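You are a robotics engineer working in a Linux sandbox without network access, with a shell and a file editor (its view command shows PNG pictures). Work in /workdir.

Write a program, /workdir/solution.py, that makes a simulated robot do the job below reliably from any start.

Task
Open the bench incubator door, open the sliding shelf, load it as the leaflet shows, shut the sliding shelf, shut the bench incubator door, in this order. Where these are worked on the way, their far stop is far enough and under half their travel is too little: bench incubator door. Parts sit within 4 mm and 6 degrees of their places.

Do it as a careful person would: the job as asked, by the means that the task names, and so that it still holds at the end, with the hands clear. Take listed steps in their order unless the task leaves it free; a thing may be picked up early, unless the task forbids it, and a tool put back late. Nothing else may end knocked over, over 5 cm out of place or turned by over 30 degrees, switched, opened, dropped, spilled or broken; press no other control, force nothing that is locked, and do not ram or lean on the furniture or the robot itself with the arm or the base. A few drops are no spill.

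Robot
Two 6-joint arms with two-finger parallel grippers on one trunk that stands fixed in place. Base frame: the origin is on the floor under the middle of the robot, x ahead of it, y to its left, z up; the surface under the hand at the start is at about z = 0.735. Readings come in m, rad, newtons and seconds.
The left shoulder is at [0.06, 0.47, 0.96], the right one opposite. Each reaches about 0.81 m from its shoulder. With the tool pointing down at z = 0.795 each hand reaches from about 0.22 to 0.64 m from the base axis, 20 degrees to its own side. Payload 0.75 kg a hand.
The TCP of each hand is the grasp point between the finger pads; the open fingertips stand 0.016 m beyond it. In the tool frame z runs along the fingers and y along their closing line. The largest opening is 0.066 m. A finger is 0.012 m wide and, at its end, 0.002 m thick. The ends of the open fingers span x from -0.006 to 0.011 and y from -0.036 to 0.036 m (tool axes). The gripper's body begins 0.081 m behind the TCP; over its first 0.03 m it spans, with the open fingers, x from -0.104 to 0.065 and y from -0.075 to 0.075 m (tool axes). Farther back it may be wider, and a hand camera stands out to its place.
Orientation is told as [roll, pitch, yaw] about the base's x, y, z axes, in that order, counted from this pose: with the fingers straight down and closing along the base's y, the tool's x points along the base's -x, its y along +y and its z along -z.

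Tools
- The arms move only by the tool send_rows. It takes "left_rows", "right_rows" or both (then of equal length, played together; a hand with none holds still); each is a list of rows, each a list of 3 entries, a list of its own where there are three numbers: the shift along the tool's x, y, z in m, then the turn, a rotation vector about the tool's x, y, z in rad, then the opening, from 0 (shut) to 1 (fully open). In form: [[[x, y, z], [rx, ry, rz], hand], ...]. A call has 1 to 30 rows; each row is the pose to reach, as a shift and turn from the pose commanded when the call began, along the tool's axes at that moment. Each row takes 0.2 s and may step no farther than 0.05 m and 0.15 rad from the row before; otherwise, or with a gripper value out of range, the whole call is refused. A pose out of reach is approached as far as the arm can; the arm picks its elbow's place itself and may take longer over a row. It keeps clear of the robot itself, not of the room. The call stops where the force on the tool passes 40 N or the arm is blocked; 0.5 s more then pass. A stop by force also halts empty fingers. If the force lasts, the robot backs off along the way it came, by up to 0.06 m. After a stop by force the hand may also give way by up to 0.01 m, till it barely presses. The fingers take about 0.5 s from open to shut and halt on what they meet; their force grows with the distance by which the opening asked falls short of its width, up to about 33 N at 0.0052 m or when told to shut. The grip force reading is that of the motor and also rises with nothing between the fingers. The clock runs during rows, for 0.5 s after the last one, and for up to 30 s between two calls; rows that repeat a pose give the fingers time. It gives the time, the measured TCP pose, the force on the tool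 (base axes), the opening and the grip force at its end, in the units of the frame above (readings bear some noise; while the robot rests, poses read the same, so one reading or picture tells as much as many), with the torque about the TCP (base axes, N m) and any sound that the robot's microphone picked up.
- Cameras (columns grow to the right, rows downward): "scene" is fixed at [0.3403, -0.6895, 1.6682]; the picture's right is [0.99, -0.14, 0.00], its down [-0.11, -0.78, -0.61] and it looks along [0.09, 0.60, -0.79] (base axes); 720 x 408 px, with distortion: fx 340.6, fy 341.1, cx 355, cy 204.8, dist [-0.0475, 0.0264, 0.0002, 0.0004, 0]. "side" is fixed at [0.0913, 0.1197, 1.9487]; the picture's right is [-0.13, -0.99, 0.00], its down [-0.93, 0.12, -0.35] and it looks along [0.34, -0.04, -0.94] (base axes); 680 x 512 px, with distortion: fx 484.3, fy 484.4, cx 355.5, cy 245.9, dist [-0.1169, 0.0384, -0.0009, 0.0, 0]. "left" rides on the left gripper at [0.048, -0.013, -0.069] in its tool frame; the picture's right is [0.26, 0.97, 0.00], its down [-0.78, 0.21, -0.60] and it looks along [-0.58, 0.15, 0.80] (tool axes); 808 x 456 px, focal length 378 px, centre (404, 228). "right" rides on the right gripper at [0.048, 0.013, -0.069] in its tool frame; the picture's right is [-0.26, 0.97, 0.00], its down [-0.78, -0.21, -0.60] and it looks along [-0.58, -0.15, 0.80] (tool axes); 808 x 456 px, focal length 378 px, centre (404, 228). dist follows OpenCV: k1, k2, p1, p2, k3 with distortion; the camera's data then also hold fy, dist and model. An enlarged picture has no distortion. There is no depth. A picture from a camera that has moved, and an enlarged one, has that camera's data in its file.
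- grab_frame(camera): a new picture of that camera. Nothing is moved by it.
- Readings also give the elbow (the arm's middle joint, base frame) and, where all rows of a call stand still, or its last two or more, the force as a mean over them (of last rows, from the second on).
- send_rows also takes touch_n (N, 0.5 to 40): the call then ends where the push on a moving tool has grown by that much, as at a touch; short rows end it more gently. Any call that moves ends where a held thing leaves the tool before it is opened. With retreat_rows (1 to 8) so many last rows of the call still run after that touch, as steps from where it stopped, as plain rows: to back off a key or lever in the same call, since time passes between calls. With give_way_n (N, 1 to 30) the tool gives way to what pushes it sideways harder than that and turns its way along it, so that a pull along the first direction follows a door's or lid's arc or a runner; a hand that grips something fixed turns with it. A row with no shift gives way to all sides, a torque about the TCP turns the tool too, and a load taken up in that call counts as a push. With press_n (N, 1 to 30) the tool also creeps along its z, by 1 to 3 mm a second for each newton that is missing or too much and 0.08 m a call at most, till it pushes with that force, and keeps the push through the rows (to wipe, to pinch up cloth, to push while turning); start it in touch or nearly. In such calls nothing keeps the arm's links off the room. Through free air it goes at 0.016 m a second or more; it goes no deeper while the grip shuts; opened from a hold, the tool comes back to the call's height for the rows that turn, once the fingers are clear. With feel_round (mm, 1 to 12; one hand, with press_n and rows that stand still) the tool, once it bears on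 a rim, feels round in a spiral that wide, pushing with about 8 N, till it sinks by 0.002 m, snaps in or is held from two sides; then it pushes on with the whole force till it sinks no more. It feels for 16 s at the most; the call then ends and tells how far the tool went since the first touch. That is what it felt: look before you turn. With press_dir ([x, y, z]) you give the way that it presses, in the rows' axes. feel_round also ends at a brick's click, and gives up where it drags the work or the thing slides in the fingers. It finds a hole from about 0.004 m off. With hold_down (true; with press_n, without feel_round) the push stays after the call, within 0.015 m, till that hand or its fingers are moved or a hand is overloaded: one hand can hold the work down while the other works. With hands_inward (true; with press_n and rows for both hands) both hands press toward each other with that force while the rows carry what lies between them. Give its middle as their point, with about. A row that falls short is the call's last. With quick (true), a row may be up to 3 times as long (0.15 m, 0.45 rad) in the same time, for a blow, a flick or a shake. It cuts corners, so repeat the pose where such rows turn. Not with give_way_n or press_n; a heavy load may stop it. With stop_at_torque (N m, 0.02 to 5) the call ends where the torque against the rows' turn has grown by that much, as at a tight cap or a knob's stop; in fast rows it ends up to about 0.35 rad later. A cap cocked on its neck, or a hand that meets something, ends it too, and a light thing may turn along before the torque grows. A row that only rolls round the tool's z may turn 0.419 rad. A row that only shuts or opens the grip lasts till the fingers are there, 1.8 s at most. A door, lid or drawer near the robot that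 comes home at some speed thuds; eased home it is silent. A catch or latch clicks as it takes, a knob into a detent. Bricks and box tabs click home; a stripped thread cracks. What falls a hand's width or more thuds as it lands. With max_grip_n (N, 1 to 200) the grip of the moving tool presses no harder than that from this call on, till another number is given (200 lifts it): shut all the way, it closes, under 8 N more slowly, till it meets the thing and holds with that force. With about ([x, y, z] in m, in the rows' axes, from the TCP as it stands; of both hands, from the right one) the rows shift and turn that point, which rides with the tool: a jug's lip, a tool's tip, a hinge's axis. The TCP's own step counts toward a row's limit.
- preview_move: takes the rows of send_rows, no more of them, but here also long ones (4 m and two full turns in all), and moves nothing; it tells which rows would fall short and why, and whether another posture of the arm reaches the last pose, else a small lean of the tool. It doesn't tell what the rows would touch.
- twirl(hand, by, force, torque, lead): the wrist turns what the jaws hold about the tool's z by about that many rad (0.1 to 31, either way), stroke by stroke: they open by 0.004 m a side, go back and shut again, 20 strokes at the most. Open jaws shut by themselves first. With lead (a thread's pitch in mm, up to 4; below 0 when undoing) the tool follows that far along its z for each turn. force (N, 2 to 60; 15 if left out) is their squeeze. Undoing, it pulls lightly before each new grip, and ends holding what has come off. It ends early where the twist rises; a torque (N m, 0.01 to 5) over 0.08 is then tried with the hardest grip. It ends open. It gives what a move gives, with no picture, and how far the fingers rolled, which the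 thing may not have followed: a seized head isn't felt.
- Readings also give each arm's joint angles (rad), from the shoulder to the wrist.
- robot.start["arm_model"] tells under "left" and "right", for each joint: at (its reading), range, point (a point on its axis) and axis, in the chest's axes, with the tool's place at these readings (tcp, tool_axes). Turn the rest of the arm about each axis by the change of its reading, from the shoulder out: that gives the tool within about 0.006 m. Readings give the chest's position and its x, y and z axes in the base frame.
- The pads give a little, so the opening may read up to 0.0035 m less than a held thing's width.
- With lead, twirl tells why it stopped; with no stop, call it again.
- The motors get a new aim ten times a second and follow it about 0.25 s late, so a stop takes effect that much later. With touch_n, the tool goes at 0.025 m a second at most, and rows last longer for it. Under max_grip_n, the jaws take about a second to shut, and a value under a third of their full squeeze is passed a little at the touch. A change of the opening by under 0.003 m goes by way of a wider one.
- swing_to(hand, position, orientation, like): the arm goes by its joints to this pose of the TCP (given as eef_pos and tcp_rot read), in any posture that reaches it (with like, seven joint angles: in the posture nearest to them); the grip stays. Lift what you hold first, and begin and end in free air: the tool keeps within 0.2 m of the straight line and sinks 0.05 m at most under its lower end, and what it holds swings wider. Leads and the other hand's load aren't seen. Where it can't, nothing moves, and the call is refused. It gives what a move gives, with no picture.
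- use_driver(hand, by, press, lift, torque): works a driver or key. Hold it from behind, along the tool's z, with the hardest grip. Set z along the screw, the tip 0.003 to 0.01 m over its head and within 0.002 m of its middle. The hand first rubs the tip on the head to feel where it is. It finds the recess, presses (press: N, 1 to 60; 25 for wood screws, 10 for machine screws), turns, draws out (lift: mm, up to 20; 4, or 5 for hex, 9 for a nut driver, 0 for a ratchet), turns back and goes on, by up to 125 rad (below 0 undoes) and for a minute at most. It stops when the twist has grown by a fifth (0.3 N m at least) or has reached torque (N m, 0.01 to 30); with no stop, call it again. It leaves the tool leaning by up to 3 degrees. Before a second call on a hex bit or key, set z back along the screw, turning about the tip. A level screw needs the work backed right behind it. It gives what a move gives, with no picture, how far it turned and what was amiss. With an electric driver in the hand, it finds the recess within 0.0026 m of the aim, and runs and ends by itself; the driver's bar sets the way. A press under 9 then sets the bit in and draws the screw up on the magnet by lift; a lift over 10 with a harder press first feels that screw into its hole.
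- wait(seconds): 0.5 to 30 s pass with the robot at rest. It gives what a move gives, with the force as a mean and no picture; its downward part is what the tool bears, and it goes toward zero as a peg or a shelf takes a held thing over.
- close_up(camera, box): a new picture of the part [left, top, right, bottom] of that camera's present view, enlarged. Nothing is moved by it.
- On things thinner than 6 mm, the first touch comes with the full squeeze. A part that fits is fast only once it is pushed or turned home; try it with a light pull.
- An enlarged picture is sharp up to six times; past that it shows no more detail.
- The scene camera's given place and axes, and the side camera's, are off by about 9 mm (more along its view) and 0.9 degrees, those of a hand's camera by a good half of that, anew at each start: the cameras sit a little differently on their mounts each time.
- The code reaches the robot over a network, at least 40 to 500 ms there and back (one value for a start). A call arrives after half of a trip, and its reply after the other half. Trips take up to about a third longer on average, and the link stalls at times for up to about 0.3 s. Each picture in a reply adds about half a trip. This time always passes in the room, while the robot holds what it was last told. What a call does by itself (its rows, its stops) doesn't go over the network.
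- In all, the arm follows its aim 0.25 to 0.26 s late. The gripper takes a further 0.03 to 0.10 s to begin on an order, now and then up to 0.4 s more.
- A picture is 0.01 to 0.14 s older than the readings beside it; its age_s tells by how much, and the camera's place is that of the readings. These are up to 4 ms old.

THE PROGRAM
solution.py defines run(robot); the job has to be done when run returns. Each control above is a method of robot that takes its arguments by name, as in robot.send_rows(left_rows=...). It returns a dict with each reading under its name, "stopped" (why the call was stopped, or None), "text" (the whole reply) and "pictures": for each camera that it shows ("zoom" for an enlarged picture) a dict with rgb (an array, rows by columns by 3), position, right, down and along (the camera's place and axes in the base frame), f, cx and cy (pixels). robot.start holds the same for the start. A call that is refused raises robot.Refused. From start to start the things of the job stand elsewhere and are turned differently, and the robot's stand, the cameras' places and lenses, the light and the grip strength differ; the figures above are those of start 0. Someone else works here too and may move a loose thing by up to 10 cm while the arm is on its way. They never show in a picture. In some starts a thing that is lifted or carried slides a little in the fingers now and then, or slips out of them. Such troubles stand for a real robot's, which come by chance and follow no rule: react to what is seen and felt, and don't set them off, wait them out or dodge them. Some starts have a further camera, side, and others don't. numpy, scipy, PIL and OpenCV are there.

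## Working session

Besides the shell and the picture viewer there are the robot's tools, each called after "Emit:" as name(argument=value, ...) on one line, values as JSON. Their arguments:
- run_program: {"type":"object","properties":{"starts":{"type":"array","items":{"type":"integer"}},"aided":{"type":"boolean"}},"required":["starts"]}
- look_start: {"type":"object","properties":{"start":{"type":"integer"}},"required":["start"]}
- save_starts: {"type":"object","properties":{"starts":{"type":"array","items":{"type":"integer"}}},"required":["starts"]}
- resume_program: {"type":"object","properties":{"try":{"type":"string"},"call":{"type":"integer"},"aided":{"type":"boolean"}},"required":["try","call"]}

Start 0 reads:
time_s: 0.0
left_eef_pos: [0.3198, 0.1524, 1.0289]
left_tcp_rot: [0.01, 0.007, 0.0]
left_wrist_force: [0.6, -0.3, 1.0]
left_ft_torque: [0.03, -0.01, 0.03]
left_opening: 0.0662
left_gripper_force: 0.0
left_joint angles: [0.887, 0.183, 0.0, 1.438, -0.002, 1.532, 0.885]
left_elbow: [0.1341, 0.3856, 1.2432]
right_eef_pos: [0.2848, -0.0557, 1.0827]
right_tcp_rot: [-0.01, 0.007, 0.004]
right_wrist_force: [1.0, 1.2, 0.4]
right_ft_torque: [-0.03, 0.07, 0.0]
right_opening: 0.0659
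right_gripper_force: 0.0
right_joint angles: [1.073, 0.449, 0.0, 0.86, 0.002, 1.845, 1.07]
right_elbow: [0.1461, -0.3084, 1.2066]
chest position: [-0.0, -0.0, 0.9599]
chest axes: [[1.0, 0.0004, 0.0], [-0.0004, 1.0, 0.0], [0.0, 0.0, 1.0]]
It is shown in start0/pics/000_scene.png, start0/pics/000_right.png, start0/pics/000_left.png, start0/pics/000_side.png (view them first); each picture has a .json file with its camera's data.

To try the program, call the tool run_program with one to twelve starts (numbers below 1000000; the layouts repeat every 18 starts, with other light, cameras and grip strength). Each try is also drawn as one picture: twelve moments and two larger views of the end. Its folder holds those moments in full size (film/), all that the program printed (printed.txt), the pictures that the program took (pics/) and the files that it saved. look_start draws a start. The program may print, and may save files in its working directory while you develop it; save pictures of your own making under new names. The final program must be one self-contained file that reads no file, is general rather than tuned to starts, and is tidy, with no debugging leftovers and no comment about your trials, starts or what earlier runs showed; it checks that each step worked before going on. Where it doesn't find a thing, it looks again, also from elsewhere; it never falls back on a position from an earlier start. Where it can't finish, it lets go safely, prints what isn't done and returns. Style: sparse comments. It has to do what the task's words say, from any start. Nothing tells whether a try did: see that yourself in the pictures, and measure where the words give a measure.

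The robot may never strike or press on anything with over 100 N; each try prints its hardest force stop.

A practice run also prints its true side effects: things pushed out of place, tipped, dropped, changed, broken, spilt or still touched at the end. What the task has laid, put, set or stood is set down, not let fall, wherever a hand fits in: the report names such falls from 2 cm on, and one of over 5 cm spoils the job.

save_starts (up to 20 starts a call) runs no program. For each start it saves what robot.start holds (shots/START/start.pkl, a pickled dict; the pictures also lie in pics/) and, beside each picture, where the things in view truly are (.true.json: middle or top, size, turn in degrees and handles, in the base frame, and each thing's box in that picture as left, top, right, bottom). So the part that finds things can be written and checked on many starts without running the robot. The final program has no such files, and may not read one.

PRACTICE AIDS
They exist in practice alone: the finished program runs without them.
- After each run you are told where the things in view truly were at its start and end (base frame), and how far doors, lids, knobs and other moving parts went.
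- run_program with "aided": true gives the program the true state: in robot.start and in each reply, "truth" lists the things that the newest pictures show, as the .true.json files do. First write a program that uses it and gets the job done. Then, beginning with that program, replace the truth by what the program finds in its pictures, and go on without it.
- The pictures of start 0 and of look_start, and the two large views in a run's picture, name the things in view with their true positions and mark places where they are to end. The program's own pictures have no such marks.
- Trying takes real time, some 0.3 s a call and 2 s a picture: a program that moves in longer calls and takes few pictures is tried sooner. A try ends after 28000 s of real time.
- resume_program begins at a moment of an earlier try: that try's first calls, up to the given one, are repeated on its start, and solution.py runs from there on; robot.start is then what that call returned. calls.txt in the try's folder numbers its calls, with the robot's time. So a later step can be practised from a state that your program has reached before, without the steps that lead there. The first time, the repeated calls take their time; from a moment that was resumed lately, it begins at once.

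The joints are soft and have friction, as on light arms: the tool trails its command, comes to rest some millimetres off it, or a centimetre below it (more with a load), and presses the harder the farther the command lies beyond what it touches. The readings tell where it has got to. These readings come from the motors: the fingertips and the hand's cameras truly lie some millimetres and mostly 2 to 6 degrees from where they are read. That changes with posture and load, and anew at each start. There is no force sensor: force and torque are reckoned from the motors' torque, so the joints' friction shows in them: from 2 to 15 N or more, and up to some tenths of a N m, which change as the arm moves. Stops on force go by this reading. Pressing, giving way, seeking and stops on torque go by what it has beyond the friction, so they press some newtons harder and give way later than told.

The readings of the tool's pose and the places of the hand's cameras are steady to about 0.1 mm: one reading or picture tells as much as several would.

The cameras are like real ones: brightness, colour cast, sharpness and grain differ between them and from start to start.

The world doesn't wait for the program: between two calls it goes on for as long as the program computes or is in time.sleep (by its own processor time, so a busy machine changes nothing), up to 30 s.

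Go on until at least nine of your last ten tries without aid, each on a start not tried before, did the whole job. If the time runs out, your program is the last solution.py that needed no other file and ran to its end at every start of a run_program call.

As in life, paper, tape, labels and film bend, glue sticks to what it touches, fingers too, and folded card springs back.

```bash
cd /workdir; ls -laR . | head -50; cat start0/pics/*.json; nproc; free -g; python3 -c "import cv2, numpy, scipy; print(cv2.__version__, numpy.__version__, scipy.__version__)"; pip list 2>/dev/null
```

```text
.:
total 16
drwxr-xr-x  4 agent agent 4096 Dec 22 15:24 .
drwxr-xr-x 22 root  root  4096 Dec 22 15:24 ..
drwxr-xr-x  2 agent agent 4096 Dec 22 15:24 pics
drwxr-xr-x  3 agent agent 4096 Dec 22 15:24 start0

./pics:
total 8
drwxr-xr-x 2 agent agent 4096 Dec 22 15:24 .
drwxr-xr-x 4 agent agent 4096 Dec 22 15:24 ..

./start0:
total 12
drwxr-xr-x 3 agent agent 4096 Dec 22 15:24 .
drwxr-xr-x 4 agent agent 4096 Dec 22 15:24 ..
drwxr-xr-x 2 agent agent 4096 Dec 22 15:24 pics

./start0/pics:
total 1680
drwxr-xr-x 2 agent agent   4096 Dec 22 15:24 .
drwxr-xr-x 3 agent agent   4096 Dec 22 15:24 ..
-rw-r--r-- 1 agent agent    198 Jan  1  1970 000_left.json
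-rw-r--r-- 1 agent agent 454653 Jan  1  1970 000_left.png
-rw-r--r-- 1 agent agent    201 Jan  1  1970 000_right.json
-rw-r--r-- 1 agent agent 414724 Jan  1  1970 000_right.png
-rw-r--r-- 1 agent agent    276 Jan  1  1970 000_scene.json
-rw-r--r-- 1 agent agent 384178 Jan  1  1970 000_scene.png
-rw-r--r-- 1 agent agent    273 Jan  1  1970 000_side.json
-rw-r--r-- 1 agent agent 434880 Jan  1  1970 000_side.png
{"position": [0.2732, 0.1385, 1.0988], "right": [-0.2565, 0.9665, 0.0107], "down": [0.7792, 0.2003, 0.5939], "along": [0.5718, 0.1608, -0.8044], "f": 377.8, "cx": 404.0, "cy": 228.0, "age_s": 0.034}{"position": [0.2375, -0.0426, 1.1522], "right": [0.2521, 0.9676, -0.0122], "down": [0.7804, -0.1959, 0.5938], "along": [0.5721, -0.1592, -0.8045], "f": 377.8, "cx": 404.0, "cy": 228.0, "age_s": 0.033}{"position": [0.3403, -0.6895, 1.6682], "right": [0.9895, -0.1444, 0.0], "down": [-0.1144, -0.7839, -0.6103], "along": [0.0881, 0.6039, -0.7922], "f": 340.6, "cx": 355.0, "cy": 204.8, "fy": 341.1, "dist": [-0.0475, 0.0264, 0.0002, 0.0004, 0], "model": "radial", "age_s": 0.08}{"position": [0.0913, 0.1197, 1.9487], "right": [-0.1296, -0.9916, 0.0], "down": [-0.93, 0.1215, -0.3468], "along": [0.3439, -0.0449, -0.9379], "f": 484.3, "cx": 355.5, "cy": 245.9, "fy": 484.4, "dist": [-0.1169, 0.0384, -0.0009, 0.0, 0], "model": "radial", "age_s": 0.092}2
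               total        used        free      shared  buff/cache   available
Mem:               3           0           3           0           0           3
Swap:              0           0           0
4.12.0 2.3.5 1.16.1
```

View /workdir/start0/pics/000_scene.png

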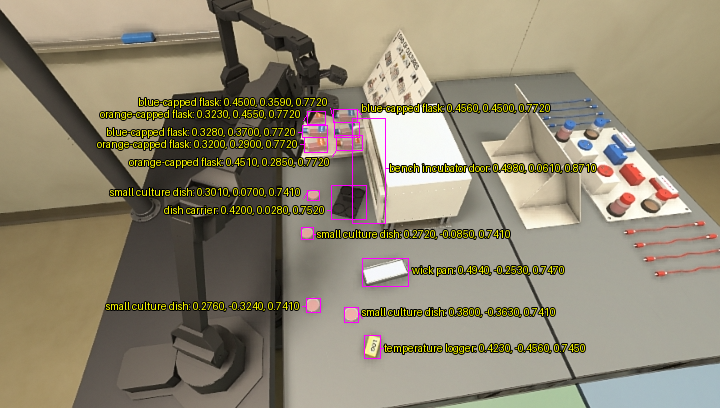

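View /workdir/start0/pics/000_side.png

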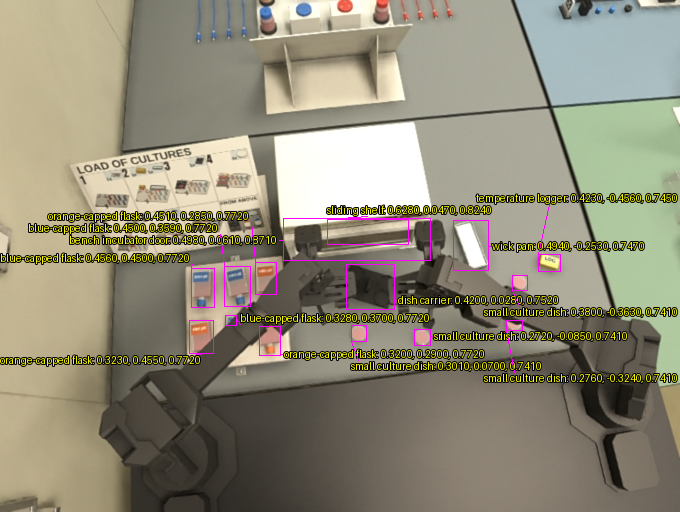

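View /workdir/start0/pics/000_left.png

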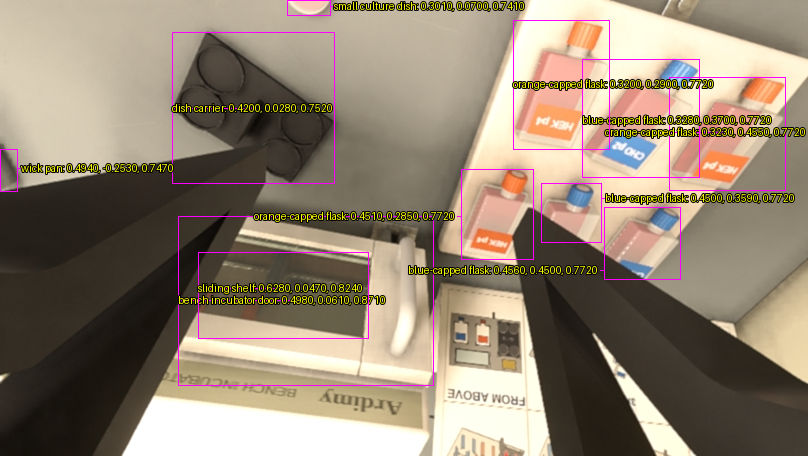

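View /workdir/start0/pics/000_right.png

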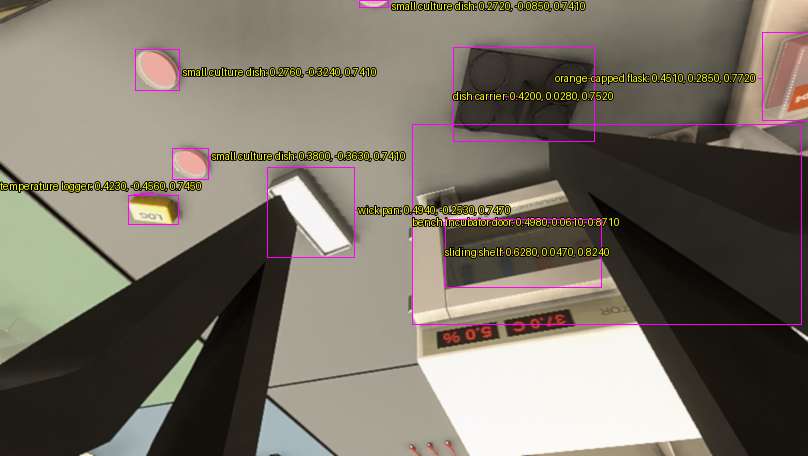

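Emit:
save_starts(starts=[0,1,2,3,4,5,6,7,8,9,10,11,12,13,14,15,16,17])

```text
shots/0: start.pkl, pics/000_scene.true.json, pics/000_right.true.json, pics/000_left.true.json, pics/000_side.true.json
shots/1: start.pkl, pics/000_scene.true.json, pics/000_right.true.json, pics/000_left.true.json, pics/000_side.true.json
shots/2: start.pkl, pics/000_scene.true.json, pics/000_right.true.json, pics/000_left.true.json, pics/000_side.true.json
shots/3: start.pkl, pics/000_scene.true.json, pics/000_right.true.json, pics/000_left.true.json, pics/000_side.true.json
shots/4: start.pkl, pics/000_scene.true.json, pics/000_right.true.json, pics/000_left.true.json, pics/000_side.true.json
shots/5: start.pkl, pics/000_scene.true.json, pics/000_right.true.json, pics/000_left.true.json, pics/000_side.true.json
shots/6: start.pkl, pics/000_scene.true.json, pics/000_right.true.json, pics/000_left.true.json, pics/000_side.true.json
shots/7: start.pkl, pics/000_scene.true.json, pics/000_right.true.json, pics/000_left.true.json, pics/000_side.true.json
shots/8: start.pkl, pics/000_scene.true.json, pics/000_right.true.json, pics/000_left.true.json, pics/000_side.true.json
shots/9: start.pkl, pics/000_scene.true.json, pics/000_right.true.json, pics/000_left.true.json, pics/000_side.true.json
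shots/10: start.pkl, pics/000_scene.true.json, pics/000_right.true.json, pics/000_left.true.json, pics/000_side.true.json
shots/11: start.pkl, pics/000_scene.true.json, pics/000_right.true.json, pics/000_left.true.json, pics/000_side.true.json
shots/12: start.pkl, pics/000_scene.true.json, pics/000_right.true.json, pics/000_left.true.json, pics/000_side.true.json
shots/13: start.pkl, pics/000_scene.true.json, pics/000_right.true.json, pics/000_left.true.json, pics/000_side.true.json
shots/14: start.pkl, pics/000_scene.true.json, pics/000_right.true.json, pics/000_left.true.json, pics/000_side.true.json
shots/15: start.pkl, pics/000_scene.true.json, pics/000_right.true.json, pics/000_left.true.json, pics/000_side.true.json
shots/16: start.pkl, pics/000_scene.true.json, pics/000_right.true.json, pics/000_left.true.json, pics/000_side.true.json
shots/17: start.pkl, pics/000_scene.true.json, pics/000_right.true.json, pics/000_left.true.json, pics/000_side.true.json
```

```bash
cd /workdir; ls -R shots/0; cat shots/0/pics/000_side.true.json; echo; python3 -c "
import pickle
d=pickle.load(open('shots/0/start.pkl','rb'))
for k,v in d.items():
    if k=='pictures':
        for c,p in v.items(): print(c,{a:(b if a!='rgb' else b.shape) for a,b in p.items()})
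    else: print(k,v)
"
```

```text
shots/0:
pics
start.pkl

shots/0/pics:
000_left.json
000_left.png
000_left.true.json
000_right.json
000_right.png
000_right.true.json
000_scene.json
000_scene.png
000_scene.true.json
000_side.json
000_side.png
000_side.true.json
{"time_s": 0.0, "things": [{"name": "bench incubator door", "centre": [0.498, 0.061, 0.871], "handles": [[0.458, 0.19, 0.88]], "moves": "turns", "axis": [0.0, 0.0, 1.0], "pivot": [0.506, -0.12, 0.735], "now": 0.0, "shut_open": [0.0, 150.0], "box": [283, 218, 430, 260]}, {"name": "sliding shelf", "centre": [0.628, 0.047, 0.824], "handles": [[0.524, 0.081, 0.841]], "moves": "slides", "axis": [-1.0, 0.0, 0.0], "now": 0.0, "shut_open": [0.0, 0.235], "box": [327, 219, 408, 244]}, {"name": "orange-capped flask", "centre": [0.323, 0.455, 0.772], "size": [0.05, 0.095, 0.026], "yaw": -87.0, "tilt": 0, "foot_top_z": [0.759, 0.785], "box": [189, 320, 213, 353]}, {"name": "blue-capped flask", "centre": [0.328, 0.37, 0.772], "size": [0.05, 0.095, 0.026], "yaw": -99.0, "tilt": 0, "foot_top_z": [0.759, 0.785], "box": [225, 315, 236, 325]}, {"name": "orange-capped flask", "centre": [0.32, 0.29, 0.772], "size": [0.05, 0.095, 0.026], "yaw": -87.0, "tilt": 0, "foot_top_z": [0.759, 0.785], "box": [259, 326, 280, 355]}, {"name": "blue-capped flask", "centre": [0.456, 0.45, 0.772], "size": [0.05, 0.095, 0.026], "yaw": -93.0, "tilt": 0, "foot_top_z": [0.759, 0.785], "box": [191, 268, 214, 307]}, {"name": "blue-capped flask", "centre": [0.45, 0.359, 0.772], "size": [0.05, 0.095, 0.026], "yaw": -83.0, "tilt": 0, "foot_top_z": [0.759, 0.785], "box": [224, 266, 250, 306]}, {"name": "orange-capped flask", "centre": [0.451, 0.285, 0.772], "size": [0.05, 0.095, 0.026], "yaw": -90.0, "tilt": 0, "foot_top_z": [0.759, 0.785], "box": [255, 262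, 276, 294]}, {"name": "dish carrier", "centre": [0.42, 0.028, 0.752], "size": [0.086, 0.128, 0.034], "yaw": -25.0, "tilt": 0, "foot_top_z": [0.735, 0.769], "box": [346, 264, 394, 309]}, {"name": "small culture dish", "centre": [0.272, -0.085, 0.741], "size": [0.039, 0.039, 0.012], "yaw": 65.0, "tilt": 0, "foot_top_z": [0.735, 0.747], "box": [414, 329, 430, 345]}, {"name": "small culture dish", "centre": [0.38, -0.363, 0.741], "size": [0.039, 0.039, 0.012], "yaw": 80.0, "tilt": 0, "foot_top_z": [0.735, 0.747], "box": [512, 275, 527, 290]}, {"name": "small culture dish", "centre": [0.301, 0.07, 0.741], "size": [0.039, 0.039, 0.012], "yaw": 87.0, "tilt": 0, "foot_top_z": [0.735, 0.747], "box": [351, 325, 366, 341]}, {"name": "small culture dish", "centre": [0.276, -0.324, 0.741], "size": [0.039, 0.039, 0.012], "yaw": 25.0, "tilt": 0, "foot_top_z": [0.735, 0.747], "box": [506, 320, 522, 330]}, {"name": "wick pan", "centre": [0.494, -0.253, 0.747], "size": [0.13, 0.05, 0.024], "yaw": -172.0, "tilt": 0, "foot_top_z": [0.735, 0.759], "box": [453, 220, 488, 270]}, {"name": "temperature logger", "centre": [0.423, -0.456, 0.745], "size": [0.05, 0.03, 0.02], "yaw": -116.0, "tilt": 0, "foot_top_z": [0.735, 0.755], "box": [538, 254, 560, 271]}]}
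stopped None
text time_s: 0.0
left_eef_pos: [0.3198, 0.1524, 1.0289]
left_tcp_rot: [0.01, 0.007, 0.0]
left_wrist_force: [0.6, -0.3, 1.0]
left_ft_torque: [0.03, -0.01, 0.03]
left_opening: 0.0662
left_gripper_force: 0.0
left_joint angles: [0.887, 0.183, 0.0, 1.438, -0.002, 1.532, 0.885]
left_elbow: [0.1341, 0.3856, 1.2432]
right_eef_pos: [0.2848, -0.0557, 1.0827]
right_tcp_rot: [-0.01, 0.007, 0.004]
right_wrist_force: [1.0, 1.2, 0.4]
right_ft_torque: [-0.03, 0.07, 0.0]
right_opening: 0.0659
right_gripper_force: 0.0
right_joint angles: [1.073, 0.449, 0.0, 0.86, 0.002, 1.845, 1.07]
right_elbow: [0.1461, -0.3084, 1.2066]
chest position: [-0.0, -0.0, 0.9599]
chest axes: [[1.0, 0.0004, 0.0], [-0.0004, 1.0, 0.0], [0.0, 0.0, 1.0]]
time_s 0.0
left_eef_pos [0.3198, 0.1524, 1.0289]
left_tcp_rot [0.01, 0.007, 0.0]
left_wrist_force [0.6, -0.3, 1.0]
left_ft_torque [0.03, -0.01, 0.03]
left_opening 0.0662
left_gripper_force 0.0
left_joint angles [0.887, 0.183, 0.0, 1.438, -0.002, 1.532, 0.885]
left_elbow [0.1341, 0.3856, 1.2432]
right_eef_pos [0.2848, -0.0557, 1.0827]
right_tcp_rot [-0.01, 0.007, 0.004]
right_wrist_force [1.0, 1.2, 0.4]
right_ft_torque [-0.03, 0.07, 0.0]
right_opening 0.0659
right_gripper_force 0.0
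right_joint angles [1.073, 0.449, 0.0, 0.86, 0.002, 1.845, 1.07]
right_elbow [0.1461, -0.3084, 1.2066]
chest position [-0.0, -0.0, 0.9599]
chest axes [[1.0, 0.0004, 0.0], [-0.0004, 1.0, 0.0], [0.0, 0.0, 1.0]]
scene {'position': array([ 0.3403, -0.6895,  1.6682]), 'right': array([ 0.9895, -0.1444,  0.    ]), 'down': array([-0.1144, -0.7839, -0.6103]), 'along': array([ 0.0881,  0.6039, -0.7922]), 'f': 340.6, 'cx': 355.0, 'cy': 204.8, 'fy': 341.1, 'dist': array([-0.0475,  0.0264,  0.0002,  0.0004,  0.    ]), 'model': 'radial', 'age_s': 0.08, 'rgb': (408, 720, 3)}
right {'position': array([ 0.2375, -0.0426,  1.1522]), 'right': array([ 0.2521,  0.9676, -0.0122]), 'down': array([ 0.7804, -0.1959,  0.5938]), 'along': array([ 0.5721, -0.1592, -0.8045]), 'f': 377.8, 'cx': 404.0, 'cy': 228.0, 'age_s': 0.033, 'rgb': (456, 808, 3)}
left {'position': array([0.2732, 0.1385, 1.0988]), 'right': array([-0.2565,  0.9665,  0.0107]), 'down': array([0.7792, 0.2003, 0.5939]), 'along': array([ 0.5718,  0.1608, -0.8044]), 'f': 377.8, 'cx': 404.0, 'cy': 228.0, 'age_s': 0.034, 'rgb': (456, 808, 3)}
side {'position': array([0.0913, 0.1197, 1.9487]), 'right': array([-0.1296, -0.9916,  0.    ]), 'down': array([-0.93  ,  0.1215, -0.3468]), 'along': array([ 0.3439, -0.0449, -0.9379]), 'f': 484.3, 'cx': 355.5, 'cy': 245.9, 'fy': 484.4, 'dist': array([-0.1169,  0.0384, -0.0009,  0.    ,  0.    ]), 'model': 'radial', 'age_s': 0.092, 'rgb': (512, 680, 3)}
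arm_model {'left': {'at': [0.88593, 0.18378, 0.0, 1.43798, -0.00122, 1.5324, 0.88523], 'range': [[-3.05433, 3.05433], [-1.81514, 1.22173], [0.0, 0.0], [0.03491, 3.10669], [-3.05433, 3.05433], [-1.8326, 2.19911], [-3.05433, 3.05433]], 'point': [[0.06, 0.47, -0.048], [0.06, 0.47, 0.0], [0.06, 0.47, 0.0], [0.1317, 0.3822, 0.2841], [0.2581, 0.2275, 0.2739], [0.3213, 0.1501, 0.2688], [0.3205, 0.1512, 0.164]], 'axis': [[0.0, 0.0, -1.0], [0.7745, 0.6326, 0.0], [0.0, 0.0, 0.0], [0.7745, 0.6326, 0.0], [-0.6318, 0.7735, 0.0509], [0.7745, 0.6326, 0.0012], [0.0071, -0.0105, 0.9999]], 'slides': [False, False, False, False, False, False, False], 'tcp': [0.3199, 0.1523, 0.069], 'tool_axes': [[-1.0, 0.0, 0.0063], [0.0, 0.9999, 0.0105], [-0.0063, 0.0105, -0.9999]]}, 'right': {'at': [1.0732, 0.44838, 0.0, 0.8601, 0.00209, 1.84516, 1.06954], 'range': [[-3.05433, 3.05433], [-1.81514, 1.22173], [0.0, 0.0], [0.03491, 3.10669], [-3.05433, 3.05433], [-1.8326, 2.19911], [-3.05433, 3.05433]], 'point': [[0.06, -0.47, -0.0481], [0.06, -0.47, 0.0], [0.06, -0.47, 0.0], [0.1477, -0.3086, 0.2445], [0.2399, -0.1388, 0.2964], [0.286, -0.054, 0.3223], [0.2852, -0.055, 0.2176]], 'axis': [[0.0, 0.0, 1.0], [-0.8787, 0.4773, 0.0], [0.0, 0.0, 0.0], [-0.8787, 0.4773, 0.0], [0.461, 0.8487, 0.2593], [-0.879, 0.4768, 0.002], [-0.0075, -0.0097, -0.9999]], 'slides': [False, False, False, False, False, False, False], 'tcp': [0.2845, -0.0559, 0.1226], 'tool_axes': [[-1.0, -0.0034, 0.0067], [-0.0035, 0.9999, -0.0096], [-0.0067, -0.0097, -0.9999]]}}
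```

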